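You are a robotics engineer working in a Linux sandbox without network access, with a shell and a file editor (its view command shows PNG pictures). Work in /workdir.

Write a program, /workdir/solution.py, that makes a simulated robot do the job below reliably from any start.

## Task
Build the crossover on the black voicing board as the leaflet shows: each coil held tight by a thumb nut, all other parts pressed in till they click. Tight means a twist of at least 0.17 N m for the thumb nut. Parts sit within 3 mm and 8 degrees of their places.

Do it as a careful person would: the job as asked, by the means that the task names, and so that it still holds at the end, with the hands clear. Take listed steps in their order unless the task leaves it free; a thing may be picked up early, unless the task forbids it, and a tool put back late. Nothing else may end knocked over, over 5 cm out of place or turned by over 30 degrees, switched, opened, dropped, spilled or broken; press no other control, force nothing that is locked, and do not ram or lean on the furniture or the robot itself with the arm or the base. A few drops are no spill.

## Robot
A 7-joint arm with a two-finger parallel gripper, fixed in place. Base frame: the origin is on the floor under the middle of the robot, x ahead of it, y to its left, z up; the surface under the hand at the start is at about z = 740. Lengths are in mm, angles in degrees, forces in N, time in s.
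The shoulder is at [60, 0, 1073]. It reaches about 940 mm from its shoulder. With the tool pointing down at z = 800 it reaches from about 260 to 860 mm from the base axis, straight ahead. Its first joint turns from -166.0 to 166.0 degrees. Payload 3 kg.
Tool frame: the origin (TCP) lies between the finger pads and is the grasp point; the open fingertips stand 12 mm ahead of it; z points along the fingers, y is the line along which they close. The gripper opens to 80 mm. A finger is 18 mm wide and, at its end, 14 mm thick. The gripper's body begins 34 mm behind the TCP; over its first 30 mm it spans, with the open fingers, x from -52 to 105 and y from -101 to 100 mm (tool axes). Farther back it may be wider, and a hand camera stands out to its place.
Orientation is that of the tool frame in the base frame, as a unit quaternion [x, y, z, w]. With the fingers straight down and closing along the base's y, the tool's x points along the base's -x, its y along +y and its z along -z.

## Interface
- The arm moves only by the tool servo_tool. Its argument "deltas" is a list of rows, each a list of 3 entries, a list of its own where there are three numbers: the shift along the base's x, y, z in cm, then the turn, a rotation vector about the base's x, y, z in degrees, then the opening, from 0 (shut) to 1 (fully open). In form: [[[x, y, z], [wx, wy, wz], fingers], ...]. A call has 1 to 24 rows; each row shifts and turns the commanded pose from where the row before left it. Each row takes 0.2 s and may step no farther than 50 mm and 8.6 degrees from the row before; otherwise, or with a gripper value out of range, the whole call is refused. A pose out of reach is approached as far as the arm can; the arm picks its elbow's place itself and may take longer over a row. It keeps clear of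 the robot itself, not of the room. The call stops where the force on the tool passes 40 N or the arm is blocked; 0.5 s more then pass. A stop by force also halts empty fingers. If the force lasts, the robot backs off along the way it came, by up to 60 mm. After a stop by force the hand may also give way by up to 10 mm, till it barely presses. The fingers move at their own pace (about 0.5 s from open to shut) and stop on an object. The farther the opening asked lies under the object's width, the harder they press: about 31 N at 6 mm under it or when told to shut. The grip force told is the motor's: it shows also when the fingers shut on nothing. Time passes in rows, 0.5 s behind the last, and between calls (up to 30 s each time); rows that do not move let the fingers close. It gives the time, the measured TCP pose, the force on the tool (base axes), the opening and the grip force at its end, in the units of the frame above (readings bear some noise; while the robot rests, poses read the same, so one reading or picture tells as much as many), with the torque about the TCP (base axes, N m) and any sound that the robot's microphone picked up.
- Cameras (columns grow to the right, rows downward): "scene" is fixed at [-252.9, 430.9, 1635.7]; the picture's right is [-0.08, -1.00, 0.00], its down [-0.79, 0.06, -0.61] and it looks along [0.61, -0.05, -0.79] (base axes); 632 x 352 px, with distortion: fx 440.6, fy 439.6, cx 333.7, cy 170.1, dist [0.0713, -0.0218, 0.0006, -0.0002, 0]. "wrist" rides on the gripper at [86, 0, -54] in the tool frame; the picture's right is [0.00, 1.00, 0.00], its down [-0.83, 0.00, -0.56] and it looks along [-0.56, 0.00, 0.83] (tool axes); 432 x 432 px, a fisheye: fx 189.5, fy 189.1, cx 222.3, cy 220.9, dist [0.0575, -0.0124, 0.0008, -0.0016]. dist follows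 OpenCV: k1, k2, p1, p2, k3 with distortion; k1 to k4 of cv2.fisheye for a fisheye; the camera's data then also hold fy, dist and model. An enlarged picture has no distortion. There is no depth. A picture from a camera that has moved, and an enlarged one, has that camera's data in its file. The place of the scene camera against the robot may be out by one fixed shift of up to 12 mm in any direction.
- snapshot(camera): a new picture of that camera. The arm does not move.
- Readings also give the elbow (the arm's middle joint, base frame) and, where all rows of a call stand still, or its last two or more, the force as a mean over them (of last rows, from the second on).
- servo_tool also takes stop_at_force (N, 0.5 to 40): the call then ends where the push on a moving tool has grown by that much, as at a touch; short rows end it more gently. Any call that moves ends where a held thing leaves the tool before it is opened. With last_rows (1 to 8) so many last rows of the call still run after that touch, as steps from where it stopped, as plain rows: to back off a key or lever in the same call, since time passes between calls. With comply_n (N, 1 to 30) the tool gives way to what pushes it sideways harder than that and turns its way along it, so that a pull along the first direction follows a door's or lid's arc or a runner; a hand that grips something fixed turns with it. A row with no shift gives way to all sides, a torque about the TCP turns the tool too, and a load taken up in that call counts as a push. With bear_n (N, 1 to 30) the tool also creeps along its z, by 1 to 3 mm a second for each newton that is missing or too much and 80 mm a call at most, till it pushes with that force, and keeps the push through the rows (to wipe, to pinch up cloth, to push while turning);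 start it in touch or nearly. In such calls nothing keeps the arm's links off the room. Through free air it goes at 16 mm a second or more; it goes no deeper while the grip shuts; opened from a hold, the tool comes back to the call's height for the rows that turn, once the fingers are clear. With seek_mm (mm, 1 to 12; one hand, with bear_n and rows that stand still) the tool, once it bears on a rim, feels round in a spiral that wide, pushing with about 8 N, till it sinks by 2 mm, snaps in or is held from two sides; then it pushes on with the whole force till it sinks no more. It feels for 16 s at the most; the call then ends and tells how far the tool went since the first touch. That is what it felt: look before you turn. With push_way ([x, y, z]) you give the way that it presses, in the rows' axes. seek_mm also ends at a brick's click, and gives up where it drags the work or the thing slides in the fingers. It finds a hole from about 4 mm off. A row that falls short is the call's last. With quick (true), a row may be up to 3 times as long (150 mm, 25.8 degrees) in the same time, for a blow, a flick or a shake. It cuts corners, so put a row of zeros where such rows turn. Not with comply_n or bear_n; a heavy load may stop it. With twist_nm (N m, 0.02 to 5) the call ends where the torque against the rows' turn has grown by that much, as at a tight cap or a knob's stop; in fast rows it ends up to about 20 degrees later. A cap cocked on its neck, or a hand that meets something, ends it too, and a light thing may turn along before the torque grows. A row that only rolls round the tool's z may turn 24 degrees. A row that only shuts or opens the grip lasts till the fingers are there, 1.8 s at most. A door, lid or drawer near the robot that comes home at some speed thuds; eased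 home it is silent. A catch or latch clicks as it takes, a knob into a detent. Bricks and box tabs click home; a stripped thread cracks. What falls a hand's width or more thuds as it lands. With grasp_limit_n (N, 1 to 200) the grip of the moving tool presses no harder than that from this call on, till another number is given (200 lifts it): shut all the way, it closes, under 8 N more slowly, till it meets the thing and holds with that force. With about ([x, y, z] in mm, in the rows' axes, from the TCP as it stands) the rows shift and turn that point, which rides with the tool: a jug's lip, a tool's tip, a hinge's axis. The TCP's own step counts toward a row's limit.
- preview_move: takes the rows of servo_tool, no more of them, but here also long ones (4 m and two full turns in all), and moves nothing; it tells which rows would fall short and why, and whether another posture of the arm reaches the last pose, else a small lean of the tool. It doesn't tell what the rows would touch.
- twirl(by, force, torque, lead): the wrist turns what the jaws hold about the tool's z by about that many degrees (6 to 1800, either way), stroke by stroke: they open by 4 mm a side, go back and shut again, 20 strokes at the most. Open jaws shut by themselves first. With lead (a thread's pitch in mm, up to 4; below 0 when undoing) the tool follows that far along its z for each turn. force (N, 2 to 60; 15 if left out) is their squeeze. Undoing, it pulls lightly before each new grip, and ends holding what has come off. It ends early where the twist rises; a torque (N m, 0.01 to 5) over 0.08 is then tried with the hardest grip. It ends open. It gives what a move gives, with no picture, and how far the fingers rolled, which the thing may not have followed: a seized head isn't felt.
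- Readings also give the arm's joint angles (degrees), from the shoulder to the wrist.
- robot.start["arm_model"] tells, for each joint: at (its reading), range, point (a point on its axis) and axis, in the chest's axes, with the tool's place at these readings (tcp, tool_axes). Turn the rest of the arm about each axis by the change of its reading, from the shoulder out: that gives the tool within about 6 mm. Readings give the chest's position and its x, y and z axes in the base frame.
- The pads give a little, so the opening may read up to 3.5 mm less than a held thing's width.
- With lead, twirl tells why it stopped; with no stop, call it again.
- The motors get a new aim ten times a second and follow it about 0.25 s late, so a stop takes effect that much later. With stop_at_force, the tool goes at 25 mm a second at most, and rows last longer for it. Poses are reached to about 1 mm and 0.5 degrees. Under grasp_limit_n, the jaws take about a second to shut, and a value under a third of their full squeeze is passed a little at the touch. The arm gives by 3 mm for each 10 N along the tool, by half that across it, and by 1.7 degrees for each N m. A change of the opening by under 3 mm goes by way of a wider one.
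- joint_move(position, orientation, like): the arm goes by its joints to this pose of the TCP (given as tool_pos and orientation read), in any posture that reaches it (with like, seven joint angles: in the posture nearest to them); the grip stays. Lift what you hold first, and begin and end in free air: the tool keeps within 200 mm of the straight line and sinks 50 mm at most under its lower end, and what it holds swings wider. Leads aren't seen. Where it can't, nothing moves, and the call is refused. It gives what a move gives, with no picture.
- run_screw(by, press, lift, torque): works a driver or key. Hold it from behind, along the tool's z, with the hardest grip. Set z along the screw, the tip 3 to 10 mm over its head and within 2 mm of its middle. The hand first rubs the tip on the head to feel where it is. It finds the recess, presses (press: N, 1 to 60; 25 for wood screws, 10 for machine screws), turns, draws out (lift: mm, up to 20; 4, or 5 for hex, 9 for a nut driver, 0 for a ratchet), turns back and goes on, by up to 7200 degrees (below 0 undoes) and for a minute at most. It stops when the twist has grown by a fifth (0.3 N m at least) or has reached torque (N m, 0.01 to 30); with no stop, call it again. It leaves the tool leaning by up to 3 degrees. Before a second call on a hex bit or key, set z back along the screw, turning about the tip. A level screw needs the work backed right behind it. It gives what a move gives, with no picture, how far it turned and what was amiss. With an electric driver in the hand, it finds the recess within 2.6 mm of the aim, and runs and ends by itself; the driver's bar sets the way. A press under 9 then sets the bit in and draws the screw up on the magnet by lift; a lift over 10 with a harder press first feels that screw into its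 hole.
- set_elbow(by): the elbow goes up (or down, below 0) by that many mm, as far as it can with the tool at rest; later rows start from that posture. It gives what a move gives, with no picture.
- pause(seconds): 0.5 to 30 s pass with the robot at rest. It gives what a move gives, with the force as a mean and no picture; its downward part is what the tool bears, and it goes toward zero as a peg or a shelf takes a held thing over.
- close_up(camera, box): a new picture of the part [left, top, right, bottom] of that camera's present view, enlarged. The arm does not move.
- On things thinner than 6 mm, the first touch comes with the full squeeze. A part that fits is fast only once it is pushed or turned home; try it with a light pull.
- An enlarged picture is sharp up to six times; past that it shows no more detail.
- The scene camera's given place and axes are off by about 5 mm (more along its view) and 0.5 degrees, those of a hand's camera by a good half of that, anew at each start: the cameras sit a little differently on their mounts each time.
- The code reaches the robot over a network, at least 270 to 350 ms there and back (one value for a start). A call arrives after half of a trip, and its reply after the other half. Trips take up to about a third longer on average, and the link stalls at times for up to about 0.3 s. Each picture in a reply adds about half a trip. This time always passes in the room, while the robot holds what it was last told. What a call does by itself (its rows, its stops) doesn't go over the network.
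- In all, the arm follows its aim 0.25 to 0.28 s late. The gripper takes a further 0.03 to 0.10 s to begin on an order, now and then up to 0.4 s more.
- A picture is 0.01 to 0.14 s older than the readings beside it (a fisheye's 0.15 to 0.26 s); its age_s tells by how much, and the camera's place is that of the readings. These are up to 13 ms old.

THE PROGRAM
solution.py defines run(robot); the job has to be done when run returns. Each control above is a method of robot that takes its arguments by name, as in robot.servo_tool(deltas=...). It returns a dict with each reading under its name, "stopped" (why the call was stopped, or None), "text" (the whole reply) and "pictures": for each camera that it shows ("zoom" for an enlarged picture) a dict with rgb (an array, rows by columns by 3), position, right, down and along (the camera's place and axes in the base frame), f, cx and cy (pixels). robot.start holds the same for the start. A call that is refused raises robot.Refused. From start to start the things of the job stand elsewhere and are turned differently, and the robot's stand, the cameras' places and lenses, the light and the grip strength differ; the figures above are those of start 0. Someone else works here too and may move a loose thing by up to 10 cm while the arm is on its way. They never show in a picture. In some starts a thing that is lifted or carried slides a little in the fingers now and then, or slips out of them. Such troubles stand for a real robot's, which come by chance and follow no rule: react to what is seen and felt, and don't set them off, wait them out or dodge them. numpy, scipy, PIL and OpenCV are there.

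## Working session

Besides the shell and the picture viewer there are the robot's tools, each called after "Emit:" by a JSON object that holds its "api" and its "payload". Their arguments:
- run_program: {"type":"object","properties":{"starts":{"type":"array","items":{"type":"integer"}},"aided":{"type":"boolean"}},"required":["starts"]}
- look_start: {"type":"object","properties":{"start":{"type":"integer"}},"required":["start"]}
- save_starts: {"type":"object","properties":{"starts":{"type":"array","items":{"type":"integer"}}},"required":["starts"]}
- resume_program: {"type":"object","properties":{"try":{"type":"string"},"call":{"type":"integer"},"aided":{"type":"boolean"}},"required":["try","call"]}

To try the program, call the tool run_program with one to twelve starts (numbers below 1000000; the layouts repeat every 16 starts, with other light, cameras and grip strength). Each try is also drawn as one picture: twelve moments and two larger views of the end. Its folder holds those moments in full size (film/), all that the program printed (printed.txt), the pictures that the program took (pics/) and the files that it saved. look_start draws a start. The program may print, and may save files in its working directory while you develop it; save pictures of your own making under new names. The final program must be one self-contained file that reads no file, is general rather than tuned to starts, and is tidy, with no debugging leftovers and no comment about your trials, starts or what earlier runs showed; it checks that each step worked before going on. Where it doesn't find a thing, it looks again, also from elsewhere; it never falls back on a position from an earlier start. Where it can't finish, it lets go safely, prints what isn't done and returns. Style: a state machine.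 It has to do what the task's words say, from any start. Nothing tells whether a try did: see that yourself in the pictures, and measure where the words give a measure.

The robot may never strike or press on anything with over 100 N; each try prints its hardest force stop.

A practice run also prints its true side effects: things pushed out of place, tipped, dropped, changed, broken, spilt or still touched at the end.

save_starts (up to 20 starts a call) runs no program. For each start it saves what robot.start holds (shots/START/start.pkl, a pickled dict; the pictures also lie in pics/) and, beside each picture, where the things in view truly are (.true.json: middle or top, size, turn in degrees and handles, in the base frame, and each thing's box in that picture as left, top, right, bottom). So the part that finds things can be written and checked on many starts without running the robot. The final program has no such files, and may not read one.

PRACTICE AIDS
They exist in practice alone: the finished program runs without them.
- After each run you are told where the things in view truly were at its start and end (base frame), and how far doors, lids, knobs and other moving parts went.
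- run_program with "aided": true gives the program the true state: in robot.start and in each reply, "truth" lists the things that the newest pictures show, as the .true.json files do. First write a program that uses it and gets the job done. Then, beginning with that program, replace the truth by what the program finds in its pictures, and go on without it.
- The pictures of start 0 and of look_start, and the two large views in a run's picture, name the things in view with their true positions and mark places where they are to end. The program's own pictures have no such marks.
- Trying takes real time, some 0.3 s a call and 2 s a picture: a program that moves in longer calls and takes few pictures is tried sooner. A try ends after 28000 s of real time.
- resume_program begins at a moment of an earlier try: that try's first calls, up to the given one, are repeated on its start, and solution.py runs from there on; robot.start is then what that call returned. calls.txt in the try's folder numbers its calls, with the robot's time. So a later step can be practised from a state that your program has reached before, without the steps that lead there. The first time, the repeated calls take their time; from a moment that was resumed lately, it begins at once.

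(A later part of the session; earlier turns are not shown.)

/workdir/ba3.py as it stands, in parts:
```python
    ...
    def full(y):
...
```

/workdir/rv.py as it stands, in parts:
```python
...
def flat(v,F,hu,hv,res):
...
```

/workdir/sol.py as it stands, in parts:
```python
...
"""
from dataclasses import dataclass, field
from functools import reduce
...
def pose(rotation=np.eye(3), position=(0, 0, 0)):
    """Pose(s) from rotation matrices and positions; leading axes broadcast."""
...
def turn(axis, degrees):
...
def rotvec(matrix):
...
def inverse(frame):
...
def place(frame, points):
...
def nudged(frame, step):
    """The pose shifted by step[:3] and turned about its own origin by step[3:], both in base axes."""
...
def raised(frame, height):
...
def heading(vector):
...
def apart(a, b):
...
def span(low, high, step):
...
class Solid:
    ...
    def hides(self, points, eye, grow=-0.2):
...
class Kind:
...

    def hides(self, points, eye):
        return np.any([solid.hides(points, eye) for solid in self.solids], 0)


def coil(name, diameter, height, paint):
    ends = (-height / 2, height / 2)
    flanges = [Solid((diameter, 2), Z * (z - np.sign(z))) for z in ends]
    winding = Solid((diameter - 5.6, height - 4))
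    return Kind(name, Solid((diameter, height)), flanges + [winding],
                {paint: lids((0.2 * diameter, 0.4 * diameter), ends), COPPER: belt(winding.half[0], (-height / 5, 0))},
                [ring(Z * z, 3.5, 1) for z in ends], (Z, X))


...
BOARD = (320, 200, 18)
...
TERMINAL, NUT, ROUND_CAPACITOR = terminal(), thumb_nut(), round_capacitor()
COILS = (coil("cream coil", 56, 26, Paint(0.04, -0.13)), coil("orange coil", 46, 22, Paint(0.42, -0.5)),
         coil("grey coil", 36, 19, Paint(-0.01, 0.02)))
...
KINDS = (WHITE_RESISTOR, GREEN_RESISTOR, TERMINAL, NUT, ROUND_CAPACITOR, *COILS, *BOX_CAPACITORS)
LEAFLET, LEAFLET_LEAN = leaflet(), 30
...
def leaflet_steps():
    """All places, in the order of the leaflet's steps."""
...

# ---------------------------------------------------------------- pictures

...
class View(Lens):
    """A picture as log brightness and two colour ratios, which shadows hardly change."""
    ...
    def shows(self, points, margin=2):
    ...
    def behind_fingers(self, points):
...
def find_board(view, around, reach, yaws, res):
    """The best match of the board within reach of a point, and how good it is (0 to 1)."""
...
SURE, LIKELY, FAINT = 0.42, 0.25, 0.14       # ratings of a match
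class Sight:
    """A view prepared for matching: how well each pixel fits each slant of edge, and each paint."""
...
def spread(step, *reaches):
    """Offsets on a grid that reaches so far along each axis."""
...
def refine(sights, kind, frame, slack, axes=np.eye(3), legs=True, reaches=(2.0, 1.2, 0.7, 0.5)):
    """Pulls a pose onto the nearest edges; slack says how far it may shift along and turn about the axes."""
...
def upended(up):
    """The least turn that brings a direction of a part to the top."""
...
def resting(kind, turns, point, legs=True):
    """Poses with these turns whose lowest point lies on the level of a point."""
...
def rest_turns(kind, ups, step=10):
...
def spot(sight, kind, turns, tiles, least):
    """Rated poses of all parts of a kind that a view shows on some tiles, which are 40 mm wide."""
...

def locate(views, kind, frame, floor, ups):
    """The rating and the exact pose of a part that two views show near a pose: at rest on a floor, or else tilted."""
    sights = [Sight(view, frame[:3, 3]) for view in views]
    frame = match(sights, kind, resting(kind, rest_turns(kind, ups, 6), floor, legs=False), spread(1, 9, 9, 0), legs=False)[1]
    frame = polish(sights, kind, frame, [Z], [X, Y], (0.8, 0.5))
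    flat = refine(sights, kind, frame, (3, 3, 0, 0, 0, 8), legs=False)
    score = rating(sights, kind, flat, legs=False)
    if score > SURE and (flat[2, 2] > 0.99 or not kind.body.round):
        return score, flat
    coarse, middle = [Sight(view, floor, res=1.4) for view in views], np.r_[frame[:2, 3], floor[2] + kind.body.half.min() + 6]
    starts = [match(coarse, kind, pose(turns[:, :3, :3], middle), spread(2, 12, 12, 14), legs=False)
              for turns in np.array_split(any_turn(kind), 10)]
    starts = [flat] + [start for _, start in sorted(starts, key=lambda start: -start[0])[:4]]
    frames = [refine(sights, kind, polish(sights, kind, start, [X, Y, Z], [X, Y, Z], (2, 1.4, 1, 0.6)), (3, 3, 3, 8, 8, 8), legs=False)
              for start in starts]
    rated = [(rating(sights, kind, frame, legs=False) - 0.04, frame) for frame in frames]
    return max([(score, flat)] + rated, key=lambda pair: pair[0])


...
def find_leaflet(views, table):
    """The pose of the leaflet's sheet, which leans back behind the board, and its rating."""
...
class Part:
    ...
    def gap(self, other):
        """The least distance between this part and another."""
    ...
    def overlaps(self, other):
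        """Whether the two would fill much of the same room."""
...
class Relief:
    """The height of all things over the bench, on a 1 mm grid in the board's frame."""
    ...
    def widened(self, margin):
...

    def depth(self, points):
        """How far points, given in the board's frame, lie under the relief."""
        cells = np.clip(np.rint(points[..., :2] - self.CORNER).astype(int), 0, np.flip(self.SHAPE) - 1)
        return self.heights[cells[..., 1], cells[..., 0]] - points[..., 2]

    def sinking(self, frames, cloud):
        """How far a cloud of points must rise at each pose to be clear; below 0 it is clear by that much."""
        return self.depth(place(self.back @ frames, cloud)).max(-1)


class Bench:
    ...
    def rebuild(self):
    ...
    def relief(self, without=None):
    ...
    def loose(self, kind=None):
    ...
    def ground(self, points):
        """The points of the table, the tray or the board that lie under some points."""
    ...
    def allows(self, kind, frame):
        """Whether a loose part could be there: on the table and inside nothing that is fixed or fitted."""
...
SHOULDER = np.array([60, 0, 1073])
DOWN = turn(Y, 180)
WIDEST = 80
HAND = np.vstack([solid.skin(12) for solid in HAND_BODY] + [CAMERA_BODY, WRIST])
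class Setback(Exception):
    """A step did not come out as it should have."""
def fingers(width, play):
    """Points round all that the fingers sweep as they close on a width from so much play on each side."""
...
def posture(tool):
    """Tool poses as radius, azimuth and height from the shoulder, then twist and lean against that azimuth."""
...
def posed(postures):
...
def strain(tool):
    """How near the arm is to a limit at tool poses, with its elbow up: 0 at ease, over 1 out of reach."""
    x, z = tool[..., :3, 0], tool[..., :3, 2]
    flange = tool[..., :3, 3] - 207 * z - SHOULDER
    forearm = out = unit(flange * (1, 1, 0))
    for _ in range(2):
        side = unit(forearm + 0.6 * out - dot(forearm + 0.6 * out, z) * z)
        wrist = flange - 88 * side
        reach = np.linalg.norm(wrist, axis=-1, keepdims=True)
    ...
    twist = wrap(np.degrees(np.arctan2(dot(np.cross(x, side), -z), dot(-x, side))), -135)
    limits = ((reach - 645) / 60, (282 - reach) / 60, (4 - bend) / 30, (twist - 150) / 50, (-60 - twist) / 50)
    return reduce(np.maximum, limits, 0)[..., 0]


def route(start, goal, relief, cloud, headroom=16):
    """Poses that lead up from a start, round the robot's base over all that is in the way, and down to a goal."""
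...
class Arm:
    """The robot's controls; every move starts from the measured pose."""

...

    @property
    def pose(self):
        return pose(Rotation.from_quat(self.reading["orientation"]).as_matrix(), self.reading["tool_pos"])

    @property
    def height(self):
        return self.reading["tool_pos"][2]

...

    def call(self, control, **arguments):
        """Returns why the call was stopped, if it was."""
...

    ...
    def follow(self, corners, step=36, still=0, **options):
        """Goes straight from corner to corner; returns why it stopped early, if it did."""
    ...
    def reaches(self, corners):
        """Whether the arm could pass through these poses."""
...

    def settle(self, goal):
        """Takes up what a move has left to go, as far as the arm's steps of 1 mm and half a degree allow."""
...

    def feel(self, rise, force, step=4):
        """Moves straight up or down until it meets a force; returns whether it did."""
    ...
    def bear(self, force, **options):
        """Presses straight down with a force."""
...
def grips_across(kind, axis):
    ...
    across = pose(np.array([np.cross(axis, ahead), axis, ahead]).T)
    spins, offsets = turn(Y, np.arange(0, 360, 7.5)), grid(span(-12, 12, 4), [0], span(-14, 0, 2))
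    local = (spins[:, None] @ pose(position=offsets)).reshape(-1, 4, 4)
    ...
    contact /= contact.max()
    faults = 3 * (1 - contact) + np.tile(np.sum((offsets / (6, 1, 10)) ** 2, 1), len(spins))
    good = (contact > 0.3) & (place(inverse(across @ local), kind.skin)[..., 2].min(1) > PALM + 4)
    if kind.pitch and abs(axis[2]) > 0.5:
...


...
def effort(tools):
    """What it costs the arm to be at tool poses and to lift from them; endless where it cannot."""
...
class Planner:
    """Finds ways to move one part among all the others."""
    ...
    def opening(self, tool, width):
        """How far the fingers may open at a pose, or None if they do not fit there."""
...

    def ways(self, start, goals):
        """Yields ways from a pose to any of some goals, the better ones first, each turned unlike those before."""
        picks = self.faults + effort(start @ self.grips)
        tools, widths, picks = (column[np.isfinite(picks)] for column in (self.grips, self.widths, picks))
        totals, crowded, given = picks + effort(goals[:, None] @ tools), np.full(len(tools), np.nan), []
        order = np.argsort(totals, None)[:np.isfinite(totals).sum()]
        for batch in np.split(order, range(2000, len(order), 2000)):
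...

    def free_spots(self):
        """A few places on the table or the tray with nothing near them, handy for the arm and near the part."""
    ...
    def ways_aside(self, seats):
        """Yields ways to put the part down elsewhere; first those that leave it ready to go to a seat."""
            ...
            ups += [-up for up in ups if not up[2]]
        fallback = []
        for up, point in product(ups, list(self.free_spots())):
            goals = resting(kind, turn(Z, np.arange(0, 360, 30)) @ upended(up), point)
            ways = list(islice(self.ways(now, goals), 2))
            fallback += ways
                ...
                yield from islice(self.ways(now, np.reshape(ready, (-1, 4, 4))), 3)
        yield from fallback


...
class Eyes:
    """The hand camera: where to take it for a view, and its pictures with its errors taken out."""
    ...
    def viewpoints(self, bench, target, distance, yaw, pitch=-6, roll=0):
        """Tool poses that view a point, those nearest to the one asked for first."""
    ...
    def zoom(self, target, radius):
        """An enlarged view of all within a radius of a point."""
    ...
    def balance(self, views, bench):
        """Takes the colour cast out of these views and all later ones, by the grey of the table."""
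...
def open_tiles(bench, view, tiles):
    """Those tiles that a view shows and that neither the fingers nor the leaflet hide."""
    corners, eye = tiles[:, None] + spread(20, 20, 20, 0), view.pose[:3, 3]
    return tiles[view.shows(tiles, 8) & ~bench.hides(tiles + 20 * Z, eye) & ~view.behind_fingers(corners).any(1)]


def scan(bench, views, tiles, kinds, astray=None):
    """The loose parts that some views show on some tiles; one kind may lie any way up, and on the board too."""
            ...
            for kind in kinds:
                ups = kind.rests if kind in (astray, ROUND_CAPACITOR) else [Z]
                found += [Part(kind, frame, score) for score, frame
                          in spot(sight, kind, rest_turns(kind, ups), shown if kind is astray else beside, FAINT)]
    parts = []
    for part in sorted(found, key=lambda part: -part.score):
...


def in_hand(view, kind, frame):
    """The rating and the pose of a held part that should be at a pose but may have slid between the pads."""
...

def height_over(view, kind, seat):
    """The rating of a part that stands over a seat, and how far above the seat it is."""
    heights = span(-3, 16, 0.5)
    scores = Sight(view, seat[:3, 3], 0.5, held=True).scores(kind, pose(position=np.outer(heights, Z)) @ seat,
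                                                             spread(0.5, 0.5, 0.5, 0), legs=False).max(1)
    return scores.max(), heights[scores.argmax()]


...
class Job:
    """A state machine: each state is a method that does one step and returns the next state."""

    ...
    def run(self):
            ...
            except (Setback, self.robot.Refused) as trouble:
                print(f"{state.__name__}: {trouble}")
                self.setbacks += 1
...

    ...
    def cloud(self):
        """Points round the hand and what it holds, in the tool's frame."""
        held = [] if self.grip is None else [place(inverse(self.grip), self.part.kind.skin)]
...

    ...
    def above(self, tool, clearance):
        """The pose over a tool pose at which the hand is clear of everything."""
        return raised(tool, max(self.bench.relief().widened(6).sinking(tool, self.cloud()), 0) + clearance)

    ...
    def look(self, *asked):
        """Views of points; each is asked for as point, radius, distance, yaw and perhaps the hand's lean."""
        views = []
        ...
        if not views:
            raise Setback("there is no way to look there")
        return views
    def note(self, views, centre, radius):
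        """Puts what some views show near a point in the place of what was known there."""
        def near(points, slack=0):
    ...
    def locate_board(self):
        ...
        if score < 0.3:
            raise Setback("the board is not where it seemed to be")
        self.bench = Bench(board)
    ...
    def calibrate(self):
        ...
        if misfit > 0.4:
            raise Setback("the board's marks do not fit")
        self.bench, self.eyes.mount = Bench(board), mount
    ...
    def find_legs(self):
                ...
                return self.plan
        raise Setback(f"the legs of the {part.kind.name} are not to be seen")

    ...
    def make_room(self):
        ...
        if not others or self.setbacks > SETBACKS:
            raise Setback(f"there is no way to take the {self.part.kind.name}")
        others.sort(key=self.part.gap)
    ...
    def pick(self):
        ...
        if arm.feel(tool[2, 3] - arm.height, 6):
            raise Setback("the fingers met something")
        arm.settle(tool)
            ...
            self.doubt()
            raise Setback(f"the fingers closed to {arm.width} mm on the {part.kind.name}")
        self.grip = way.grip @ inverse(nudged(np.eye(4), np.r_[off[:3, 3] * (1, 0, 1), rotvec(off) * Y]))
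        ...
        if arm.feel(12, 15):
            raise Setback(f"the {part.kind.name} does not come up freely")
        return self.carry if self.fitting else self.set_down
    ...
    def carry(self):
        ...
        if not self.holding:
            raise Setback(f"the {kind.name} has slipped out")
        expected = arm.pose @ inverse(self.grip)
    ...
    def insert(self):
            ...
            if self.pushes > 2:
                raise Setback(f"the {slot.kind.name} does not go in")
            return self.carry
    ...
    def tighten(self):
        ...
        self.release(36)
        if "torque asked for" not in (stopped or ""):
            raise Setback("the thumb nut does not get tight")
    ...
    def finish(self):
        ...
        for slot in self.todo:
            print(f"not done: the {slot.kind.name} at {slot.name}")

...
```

View /workdir/tmp/a.png

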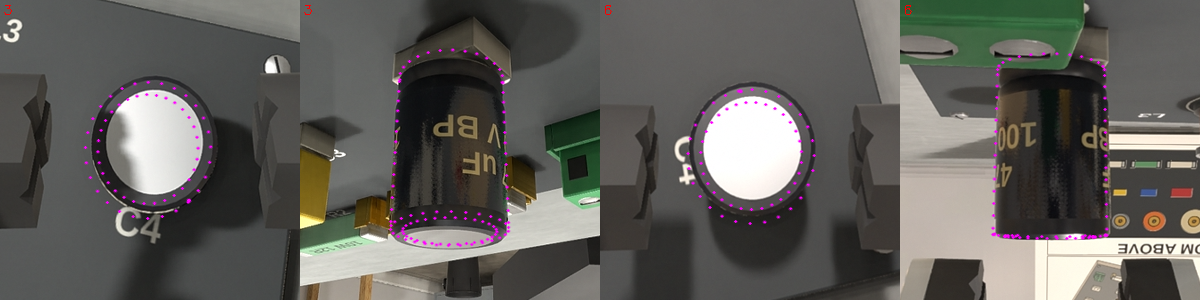

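View /workdir/runs/022_start3/film.png

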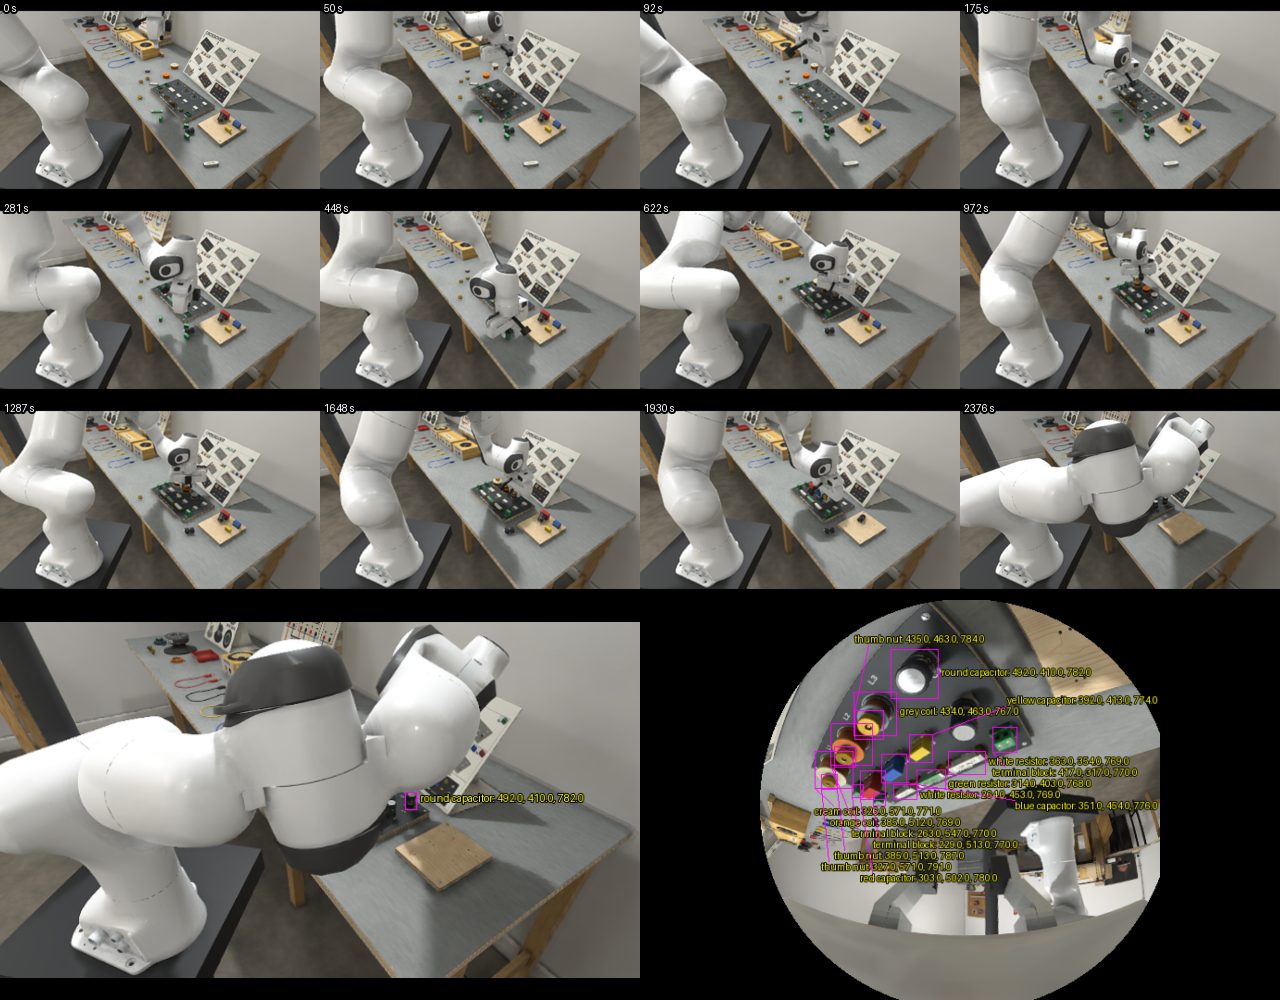

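```bash
cd /workdir; cp -r src tmp/src_022; python3 - <<'E'
import re
def sub(f,a,b,n=1):
    s=open(f).read(); assert s.count(a)>=1,(f,a); open(f,'w').write(s.replace(a,b) if n==0 else s.replace(a,b,n))

# ---- bench
f='src/e_bench.py'
sub(f,'''    def depth(self, points):''','''    def flooded(self, level):
        return Relief(self.board, np.maximum(self.heights, level))

    def depth(self, points):''')
sub(f,'''        return self.depth(place(self.back @ frames, cloud)).max(-1)
''','''        if frames.ndim > 2 and len(frames) > 100:
            return np.concatenate([self.sinking(some, cloud) for some in np.array_split(frames, len(frames) // 50)])
        return self.depth(place(self.back @ frames, cloud)).max(-1)
''')
sub(f,'''    def hides(self, points, eye):
        if self.leaflet is None:
            return np.zeros(points.shape[:-1], bool)
        back = inverse(self.leaflet)
        return LEAFLET.body.hides(place(back, points), place(back, eye), 3)
''','''    def hides(self, points, eye):
        """Whether the leaflet or a fitted part stands between some points and an eye."""
        hidden = np.zeros(points.shape[:-1], bool)
        screens = [(part.kind, part.frame) for part in self.parts if part.slot] + [(LEAFLET, self.leaflet)]
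        for kind, frame in screens:
            if frame is not None:
                hidden |= kind.body.hides(place(inverse(frame), points), place(inverse(frame), eye), 1)
        return hidden

    def on_board(self, part):
        return (abs(place(self.back, part.frame[:3, 3])[:2]) < np.divide(BOARD[:2], 2)).all()
''')

# ---- arm
f='src/f_arm.py'
sub(f,'(reach - 645) / 60','(reach - 648) / 60')
sub(f,'''    def call(self, control, **arguments):''','''    @property
    def drift(self):
        """How far the upper arm has rolled, as it does bit by bit while the tool is steered."""
        return abs(self.reading["joint angles"][2])

    def call(self, control, **arguments):''')
sub(f,'''    def settle(self, goal):''','''    def unwind(self):
        """Takes the drift out of the joints, in free air and with the tool pointing down."""
        _, azimuth, _, twist, _, _ = posture(self.pose)
        _, shoulder, roll, elbow, _, wrist, _ = self.reading["joint angles"]
        like = [azimuth, shoulder * np.cos(np.radians(roll)), 0, elbow, 0, wrist, -twist]
        with suppress(self.robot.Refused):
            self.call("joint_move", position=self.reading["tool_pos"], orientation=self.reading["orientation"],
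                      like=np.round(like, 1).tolist())

    def settle(self, goal):''')
sub('src/a_geometry.py','from dataclasses import dataclass, field','from contextlib import suppress\nfrom dataclasses import dataclass')

# ---- planner
f='src/g_plan.py'
sub(f,'span(-14, 0, 2))','span(-20, 0, 2))')
sub(f,'(contact > 0.3)','(contact > 0.2)')
sub(f,'''    faults = 3 * (1 - contact) + np.tile''','''    faults = 3 * (1 - contact) + 4 * (contact < 0.3) + np.tile''')
sub(f,'''    def ways(self, start, goals):
        """Yields ways from a pose to any of some goals, the better ones first, each turned unlike those before."""
        picks = self.faults + effort(start @ self.grips)
        tools, widths, picks = (column[np.isfinite(picks)] for column in (self.grips, self.widths, picks))
        totals, crowded, given = picks + effort(goals[:, None] @ tools), np.full(len(tools), np.nan), []
''','''    def ways(self, start, goals, skew=0):
        """Yields ways from a pose to any of some goals, the better ones first, each turned unlike those before.

        With a skew the fingers close that far askew to the part, which will do to get it out of a tight place.
        """
        tools, widths = turn(start[2, :3], skew) @ self.grips, self.widths + 0.4 * abs(skew)
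        picks = self.faults + effort(start @ tools)
        tools, widths, picks = (column[np.isfinite(picks) & (widths < WIDEST - 10)] for column in (tools, widths, picks))
        totals, crowded, given = np.array([picks + effort(goal @ tools) for goal in goals]), np.full(len(tools), np.nan), []
''')
sub(f,'''        fallback = []
        for up, point in product(ups, list(self.free_spots())):
            goals = resting(kind, turn(Z, np.arange(0, 360, 30)) @ upended(up), point)
''','''        spots, yaws, fallback = list(self.free_spots()), turn(Z, np.arange(0, 360, 30)), []
        for up, point in product(ups, spots):
            goals = resting(kind, yaws @ upended(up), point)
''')
sub(f,'''        yield from fallback''','''        yield from fallback[:4]
        for skew, point in product((20, -20, 40, -40), spots[:1]):
            yield from islice(self.ways(now, resting(kind, yaws @ now, point), skew), 2)''')

# ---- matching
f='src/d_match.py'
sub(f,'''def locate(views, kind, frame, floor, ups):
    """The rating and the exact pose of a part that two views show near a pose: at rest on a floor, or else tilted."""
    sights = [Sight(view, frame[:3, 3]) for view in views]
''','''def locate(views, kind, frame, floor, tumbled):
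    """The rating and the exact pose of a part that two views show near a pose: upright on a floor, unless tumbled."""
    sights, ups = [Sight(view, frame[:3, 3]) for view in views], kind.rests if tumbled else [Z]
''')
sub(f,'''    if score > SURE and (flat[2, 2] > 0.99 or not kind.body.round):''','''    if not tumbled or (score > SURE and (flat[2, 2] > 0.99 or not kind.body.round)):''')
sub(f,'legs=False) - 0.04, frame)','legs=False) - 0.06, frame)')

# ---- eyes
f='src/h_eyes.py'
sub(f,'''    """Those tiles that a view shows and that neither the fingers nor the leaflet hide."""
    corners, eye = tiles[:, None] + spread(20, 20, 20, 0), view.pose[:3, 3]
    return tiles[view.shows(tiles, 8) & ~bench.hides(tiles + 20 * Z, eye) & ~view.behind_fingers(corners).any(1)]
''','''    """Those tiles that a view shows, clear of the fingers and not wholly hidden."""
    corners, eye = tiles[:, None] + spread(20, 20, 20, 0), view.pose[:3, 3]
    return tiles[view.shows(tiles, 8) & ~bench.hides(corners + 12 * Z, eye).all(1) & ~view.behind_fingers(corners).any(1)]
''')
sub(f,'''                ups = kind.rests if kind in (astray, ROUND_CAPACITOR) else [Z]
                found += [Part(kind, frame, score) for score, frame
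                          in spot(sight, kind, rest_turns(kind, ups), shown if kind is astray else beside, FAINT)]
''','''                turns = rest_turns(kind, kind.rests if kind in (astray, ROUND_CAPACITOR) else [Z])
                found += [Part(kind, frame, score)
                          for score, frame in spot(sight, kind, turns, shown if kind is astray else beside, FAINT)
                          if not bench.hides(frame[None, :3, 3], view.pose[:3, 3])[0]]
''')
sub(f,'''def height_over(view, kind, seat):
    """The rating of a part that stands over a seat, and how far above the seat it is."""
    heights = span(-3, 16, 0.5)
    scores = Sight(view, seat[:3, 3], 0.5, held=True).scores(kind, pose(position=np.outer(heights, Z)) @ seat,
                                                             spread(0.5, 0.5, 0.5, 0), legs=False).max(1)
    return scores.max(), heights[scores.argmax()]
''','''def height_over(views, kind, seat):
    """The rating of a part that stands on or over a seat, and how far above the seat it is."""
    heights = span(-2, 16, 0.5)
    frames, offsets = pose(position=np.outer(heights, Z)) @ seat, spread(0.5, 1, 1, 0)
    scores = np.mean([Sight(view, seat[:3, 3], 0.5, held=True).scores(kind, frames, offsets, legs=False)
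                      for view in views], 0).max(1)
    return scores.max(), heights[scores.argmax()]
''')
E
cat > src/i_job.py <<'E'


# ---------------------------------------------------------------- the job

TABLE_HEIGHT = 740
CALIBRATION = ((-80, 0, 10, 0), (80, 0, 10, 0), (0, -80, 15, 0), (80, -80, -10, 20),    # u, yaw, pitch, roll
               (-80, 0, -15, -20), (0, 85, 20, 0), (-80, 85, -5, 20), (80, 150, 0, -15))
SURVEY = ((-350, -95), (-350, 120), (-120, 120), (-120, -95), (120, -95), (120, 120), (340, 120), (340, -95))
SETBACKS = 16           # for one place, before the job is given up
UNSEEN = 22             # how far over the board's face a part that was not noticed may reach
TIGHT = 0.26            # N m
THREAD, THREAD_PITCH = 6, 1.0


def outward(point):
    return heading(point - SHOULDER)


def upright(point, yaw):
    return pose(position=point) @ turn(Z, yaw) @ DOWN


class Job:
    """A state machine: each state is a method that does one step and returns the next state."""

    def __init__(self, robot):
        self.robot, self.arm = robot, Arm(robot)
        self.eyes, self.todo, self.bench = Eyes(robot, self.arm), leaflet_steps(), None
        self.part = self.planner = self.way = None      # the part being dealt with, and how
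        self.grip = None                                # the tool's pose in the frame of the part that it holds
        self.astray = None                              # the kind of part that may have tumbled anywhere
        self.dismissed = []                             # matches that turned out to be no parts
        self.surveyed = self.clearing = self.fitting = self.tight = False
        self.setbacks = self.pushes = self.gap = 0

    def run(self):
        state = self.locate_board
        while state:
            try:
                state = state()
            except (Setback, self.robot.Refused) as trouble:
                print(f"{state.__name__}: {trouble}")
                self.setbacks += 1
                state = self.recover if self.setbacks <= SETBACKS else self.finish

    @property
    def slot(self):
        return self.todo[0]

    @property
    def holding(self):
        return self.grip is not None and self.arm.width > 4

    # ---- moving and looking

    def cloud(self):
        """Points round the hand and what it holds, in the tool's frame."""
        held = [] if self.grip is None else [place(inverse(self.grip), self.part.kind.skin)]
        return np.vstack([HAND, fingers(1, max(self.arm.opening, self.arm.width) / 2)[::2], *held])

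    def path(self, start, goal):
        return route(start, goal, self.bench.relief().widened(12).flooded(UNSEEN), self.cloud())

    def above(self, tool, clearance):
        """The pose over a tool pose at which the hand is clear of everything."""
        return raised(tool, max(self.bench.relief().widened(6).sinking(tool, self.cloud()), 0) + clearance)

    def travel(self, goal):
        stopped = self.arm.follow(self.path(self.arm.pose, goal), still=2)
        if stopped:
            raise Setback(stopped)

    def withdraw(self):
        """Takes the hand up and back into free air."""
        _, azimuth, _, twist, _, _ = posture(self.arm.pose)
        self.travel(posed(np.array([[430, azimuth, -70, np.clip(twist, -45, 135), 0, 0]]))[0])

    def limber_up(self):
        """Sees to it that the joints have room to all sides."""
        if self.arm.drift > (15 if self.setbacks else 35):
            self.withdraw()
            self.arm.unwind()

    def look(self, *asked):
        """Views of points; each is asked for as point, radius, distance, yaw and perhaps the hand's lean."""
        views = []
        for target, radius, *viewpoint in asked:
            self.limber_up()
            for tool in self.eyes.viewpoints(self.bench, target, *viewpoint)[:30:3]:
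                if self.arm.reaches(self.path(self.arm.pose, tool)):
                    self.travel(tool)
                    views.append(self.eyes.zoom(target, radius))
                    break
        if not views:
            raise Setback("there is no way to look there")
        return views

    def note(self, views, centre, radius):
        """Puts what some views show near a point in the place of what was known there."""
        def near(points, slack=0):
            return np.linalg.norm(points[..., :2] - centre[:2], axis=-1) < radius + slack

        def credible(part):
            doubted = any(part.overlaps(other) and part.score < other.score + 0.12 for other in self.dismissed)
            return part.score > (FAINT if part.kind is self.astray else LIKELY) and not doubted

        def gone(part):
            foot = self.bench.ground(part.frame[None, :3, 3])
            plain = near(foot[0]) and any(len(open_tiles(self.bench, view, foot)) for view in views)
            return any(map(part.overlaps, seen)) or (plain and not any(map(part.overlaps, glimpsed)))

        tiles, kinds = self.bench.tiles(), [kind for kind in KINDS if any(slot.kind is kind for slot in self.todo)]
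        glimpsed = scan(self.bench, views, tiles[near(tiles, 35)], kinds, self.astray)
        seen = [part for part in glimpsed if near(part.frame[:3, 3], 15) and credible(part)]
        self.bench.parts = seen + [part for part in self.bench.parts if part.slot or not gone(part)]

    def dismiss(self):
        """Forgets the part in question, and distrusts what looks like it there if it was only poorly seen."""
        self.bench.parts = [part for part in self.bench.parts if part is not self.part]
        if self.part.score < 0.3:
            self.dismissed.append(self.part)

    def release(self, opening):
        self.arm.grip(opening)
        self.grip = None
        self.arm.follow([raised(self.arm.pose, 35)], step=9, still=1)

    # ---- states: getting to know the bench

    def locate_board(self):
        cameras = ["scene"]
        if self.setbacks:
            self.arm.follow([raised(self.arm.pose, 1120 - self.arm.height)])
            lookout = np.array([380, (-50, 50, 0)[self.setbacks % 3], 1120 - SHOULDER[2], 0, 0, 0])
            self.arm.follow(list(posed(np.linspace(posture(self.arm.pose), lookout, 8))), still=2)
            cameras.append("wrist")
        views = [View(self.robot.snapshot(camera=camera)["pictures"][camera]) for camera in cameras]
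        board, _ = max((find_board(view, (350, 0, TABLE_HEIGHT + BOARD[2]), (500, 800), range(0, 360, 3), 4) for view in views),
                       key=lambda found: found[1])
        self.bench = Bench(board)
        view, = self.look((board[:3, 3], 260, 420, heading(board[:3, 1]) + 80, 5))
        board, score = find_board(view, board[:3, 3], (70, 70), heading(board[:3, 0]) + span(-6, 6, 1), 2)
        if score < 0.3:
            raise Setback("the board is not where it seemed to be")
        self.bench = Bench(board)
        return self.calibrate

    def calibrate(self):
        board = self.bench.board
        views = self.look(*((place(board, (u, 25, 0)), 125, 240, heading(board[:3, 1]) + yaw, *lean) for u, yaw, *lean in CALIBRATION))
        board, mount, misfit = calibrate(views, board)
        if misfit > 0.4:
            raise Setback("the board's marks do not fit")
        self.bench, self.eyes.mount = Bench(board), mount
        return self.survey

    def survey(self):
        bench, yaw = self.bench, 50 * (self.setbacks % 3)
        views = self.look(*((point, 170, 380, outward(point) + yaw, 4) for point in place(bench.table, np.c_[SURVEY, [0] * 8])))
        if not self.surveyed:
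            self.eyes.balance(views, bench)
        if bench.leaflet is None:
            foot = place(bench.table, spread(60, 180, 0, 0) + 190 * Y)
            leaflet, score = find_leaflet([view for view in views if view.shows(foot).any()] or views, bench.table)
            bench.leaflet = leaflet if score > 0.4 else None
            bench.rebuild()
        self.note(views, bench.board[:3, 3], 1000)
        self.surveyed = True
        return self.choose

    def look_around(self):
        centre = self.bench.ground(self.part.frame[:3, 3])
        self.note(self.look(*((centre, 150, 320, outward(centre) + yaw) for yaw in (-40, 40))), centre, 125)
        return self.choose

    # ---- states: taking a part

    def choose(self):
        if not self.todo:
            return self.finish
        bench, kind = self.bench, self.slot.kind
        strays = [part for part in bench.loose() if bench.on_board(part) and part.score > LIKELY]
        self.part = max(strays or bench.loose(kind), key=lambda part: part.score, default=None)
        if self.part is None:
            raise Setback(f"no {kind.name} is in sight")
        self.clearing = self.part.kind is not kind
        return self.inspect

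    def inspect(self):
        bench, kind, centre = self.bench, self.part.kind, self.part.frame[:3, 3]
        views = self.look(*((centre, 80, 190, outward(centre) + yaw + 25 * (self.setbacks % 3)) for yaw in (-45, 45)))
        self.note(views, centre, 55)
        parts = [part for part in bench.loose(kind) if apart(part.frame, self.part.frame) < 30]
        self.part = max(parts, key=lambda part: part.score, default=self.part)
        for part in [self.part] + [other for other in bench.loose() if other is not self.part and other.gap(self.part) < 25]:
            if part is self.part or all(view.shows(part.frame[:3, 3], 30) for view in views):
                tumbled = part.kind in (self.astray, ROUND_CAPACITOR) or part.frame[2, 2] < 0.99
                part.score, part.frame = locate(views, part.kind, part.frame, bench.ground(part.frame[:3, 3]), tumbled)
        if self.part.score < 0.2 or not bench.allows(kind, self.part.frame):
            self.dismiss()
            raise Setback(f"the {kind.name} is not where it seemed to be")
        bench.parts = [self.part] + [part for part in bench.parts if part.slot or not part.overlaps(self.part)]
        return self.find_legs if kind.pitch else self.plan

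    def find_legs(self):
        part = self.part
        if part.frame[2, 2] > 0.95:
            if part.kind.body.round:
                part.frame = pose(self.bench.board[:3, :3], part.frame[:3, 3])
            return self.plan
        for _ in range(3):
            before, centre = part.frame, part.frame[:3, 3]
            views = self.look(*((centre, 40, 170, heading(before[:3, 2]) + yaw, -10) for yaw in (-50, 50)))
            frame = refine([Sight(view, centre, res=0.5) for view in views], part.kind, before, (2, 2, 2, 5, 5, 5), legs=False)
            score, part.frame = find_legs(views, part.kind, frame)
            if score < 0.2:
                part.frame = frame @ turn(X, 180)
            elif before[:3, 2] @ part.frame[:3, 2] > 0:
                return self.plan
        raise Setback(f"the legs of the {part.kind.name} are not to be seen")

    def plan(self):
        part = self.part
        seats = next(slot for slot in self.todo if slot.kind is part.kind).seats(self.bench.board)
        self.planner = Planner(self.bench, part)
        self.limber_up()
        direct = () if self.clearing else self.planner.ways(part.frame, seats)
        for self.fitting, ways in ((True, direct), (False, self.planner.ways_aside(seats))):
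            for self.way in islice(ways, 14):
                start, goal = part.frame @ self.way.grip, self.way.goal @ self.way.grip
                there, onward = self.path(self.arm.pose, start), self.path(raised(start, 40), raised(goal, 40))
                if self.arm.reaches([*there[1::2], *onward[1::2], goal]):
                    return self.pick
        return self.make_room

    def make_room(self):
        others = [other for other in self.bench.loose() if other is not self.part and other.gap(self.part) < 60]
        self.setbacks += 1
        if not others or self.setbacks > SETBACKS:
            raise Setback(f"there is no way to take the {self.part.kind.name}")
        others.sort(key=self.part.gap)
        self.part, self.clearing = others[self.setbacks // 4 % len(others)], True
        return self.inspect

    def pick(self):
        arm, part, way = self.arm, self.part, self.way
        tool = part.frame @ way.grip
        arm.opening = opening = min(self.planner.opening(tool, way.width), WIDEST)
        over = self.above(tool, 10)
        self.travel(over)
        arm.settle(over)
        if arm.feel(tool[2, 3] - arm.height, 6):
            raise Setback("the fingers met something")
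        arm.settle(tool)
        off = inverse(arm.pose) @ tool
        arm.grip(0)
        if not (way.width if self.fitting else 2 * part.kind.body.half.min()) - 3.5 < arm.width < way.width + 2:
            self.dismiss()
            raise Setback(f"the fingers closed to {arm.width} mm on the {part.kind.name}")
        if arm.feel(12, 15):
            arm.grip(opening)
            self.dismiss()
            raise Setback(f"the {part.kind.name} does not come up freely")
        self.grip = way.grip @ inverse(nudged(np.eye(4), np.r_[off[:3, 3] * (1, 0, 1), rotvec(off) * Y]))
        self.bench.parts.remove(part)
        self.pushes = 0
        return self.carry if self.fitting else self.set_down

    # ---- states: fitting it

    def carry(self):
        arm, kind = self.arm, self.part.kind
        self.travel(self.above(self.way.goal @ self.grip, 16))
        if not self.holding:
            raise Setback(f"the {kind.name} has slipped out")
        expected = arm.pose @ inverse(self.grip)
        score, frame = in_hand(self.eyes.zoom(expected[:3, 3], 42), kind, expected)
        grip = inverse(frame) @ arm.pose if score > 0.2 else self.grip
        tool = self.way.goal @ grip
        fits = np.isfinite(effort(tool[None])[0]) and self.planner.opening(raised(tool, 2), self.way.width)
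        if abs(arm.width - self.way.width) > 4 or not fits:
            raise Setback(f"the {kind.name} has slid in the fingers and needs a new grip")
        self.grip = grip
        return self.insert

    def insert(self):
        arm, slot = self.arm, self.slot
        tool, clicks = self.way.goal @ self.grip, slot.kind is not NUT and slot.kind not in COILS

        def height():
            return arm.height - tool[2, 3]

        def home():
            return "snap" in arm.heard if clicks else height() < 3 + THREAD * (slot.kind is NUT)

        arm.heard = ""
        arm.settle(raised(tool, height()))
        if not arm.feel(slot.entry + 4 - height(), 4):
            arm.settle(raised(tool, height()))
            arm.feel(-height() - 1, 4, step=2)
        for force, seek in ((8, 4), (8, 4), (15, 0)):
            if self.holding and not home():
                arm.bear(force, **({"seek_mm": seek + 2 * self.pushes} if seek else {}))
        if not self.holding:
            raise Setback(f"the {slot.kind.name} has slipped out")
        if not home() and not (arm.feel(slot.entry + 8 - height(), 9) and height() < 3):
            self.pushes += 1
            if self.pushes > 2:
                raise Setback(f"the {slot.kind.name} does not go in")
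            return self.carry
        self.part.frame, self.part.slot, self.tight = self.way.goal, slot, False
        self.bench.parts.append(self.part)
        self.release(self.planner.opening(self.way.goal @ self.way.grip, self.way.width))
        return self.check

    def check(self):
        """Looks whether the part sits on its seat; for one that has clicked, only whether it is still there."""
        kind, seat = self.part.kind, self.part.frame
        highest = 3.5 if kind in COILS else THREAD + 3 if kind is NUT else np.inf
        score, self.gap = height_over([self.eyes.zoom(seat[:3, 3], 42)], kind, seat)
        if score < LIKELY or self.gap > highest:
            over = seat[:3, 3] + Z * (kind.body.half[2] + 4)
            views = self.look(*((over, 50, 190, outward(over) + yaw) for yaw in (-45, 45)))
            score, self.gap = height_over(views, kind, seat)
        if score < LIKELY - 0.05 or self.gap > highest:
            self.bench.parts.remove(self.part)
            self.part.slot, self.astray = None, kind
            raise Setback(f"the {kind.name} is not on its seat")
        return self.tighten if kind is NUT and (self.gap > 2.5 or not self.tight) else self.advance

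    def tighten(self):
        arm, stud = self.arm, self.slot.seat(self.bench.board)[:3, 3] + 8 * Z
        arm.opening, height, stopped = 36, np.clip(self.gap - 1, 1, THREAD), None
        over = upright(stud + 26 * Z, outward(stud) + 45)
        self.limber_up()
        self.travel(over)
        arm.settle(over)
        if arm.feel(stud[2] + height - arm.height, 6):
            raise Setback("the fingers met something")
        if self.tight:
            self.tight = False
            arm.call("twirl", by=-240, force=30, lead=-THREAD_PITCH)
            raise Setback("the thumb nut bound before it met the coil")
        for _ in range(5):
            arm.settle(upright(stud + height * Z, heading(arm.pose[:3, 1]) - 90))
            stopped = arm.call("twirl", by=720, force=15, torque=TIGHT, lead=THREAD_PITCH)
            arm.opening, height = arm.width, max(height - 2 * THREAD_PITCH, 1)
            if stopped:
                break
        self.tight = "torque asked for" in (stopped or "")
        if not self.tight:
            raise Setback("the thumb nut is not tight yet")
        self.release(36)
        return self.check

    def advance(self):
        print(f"{self.slot.name}: the {self.slot.kind.name} is in place")
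        self.todo.pop(0)
        self.bench.parts = [part for part in self.bench.parts if part.slot or part.score > 0.2]
        self.astray, self.dismissed, self.setbacks = None, [], 0
        return self.choose

    def set_down(self):
        arm, part, tool = self.arm, self.part, self.way.goal @ self.way.grip
        over = self.above(tool, 16)
        self.travel(over)
        if not self.holding:
            raise Setback(f"the {part.kind.name} has slipped out")
        arm.settle(over)
        if not arm.feel(tool[2, 3] - arm.height + 5, 3):
            arm.feel(tool[2, 3] - arm.height - 6, 3, step=1.5)
        if part.kind.pitch and self.way.goal[2, 2] > 0.95 and arm.height > tool[2, 3] + 3:
            arm.bear(6, seek_mm=4)
        part.frame = self.way.goal
        self.bench.parts.append(part)
        self.release(self.planner.opening(tool, self.way.width))
        self.setbacks += 1
        if self.setbacks > SETBACKS:
            raise Setback(f"the {part.kind.name} will not lie so that it can be fitted")
        return self.choose

    # ---- states: trouble, and the end

    def recover(self):
        """Frees the hand, then goes to see what the trouble has left."""
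        arm, part, lost = self.arm, self.part, self.grip is not None
        if not self.surveyed:
            return self.locate_board
        if lost or self.setbacks > 2:
            self.astray = (part or self.slot).kind
        if self.holding:
            arm.feel(15, 15)
            self.way.goal = part.frame
            return self.set_down
        self.release(36 if part and part.kind is NUT and part.slot else arm.width + 6 * (arm.opening == 0))
        if part and part.slot:
            return self.check
        return self.survey if lost or not part else self.look_around

    def finish(self):
        arm = self.arm
        with suppress(Setback, self.robot.Refused):
            if self.holding:
                arm.feel(TABLE_HEIGHT - arm.height, 3)
                self.release(arm.width + 10)
            if self.surveyed:
                self.withdraw()
        for slot in self.todo:
            print(f"not done: the {slot.kind.name} at {slot.name}")


def run(robot):
    Job(robot).run()
E
python3 build.py; python3 -m pyflakes sol.py 2>&1 | head; grep -n "field(" sol.py
```

```text
python3.13: No module named pyflakes
```

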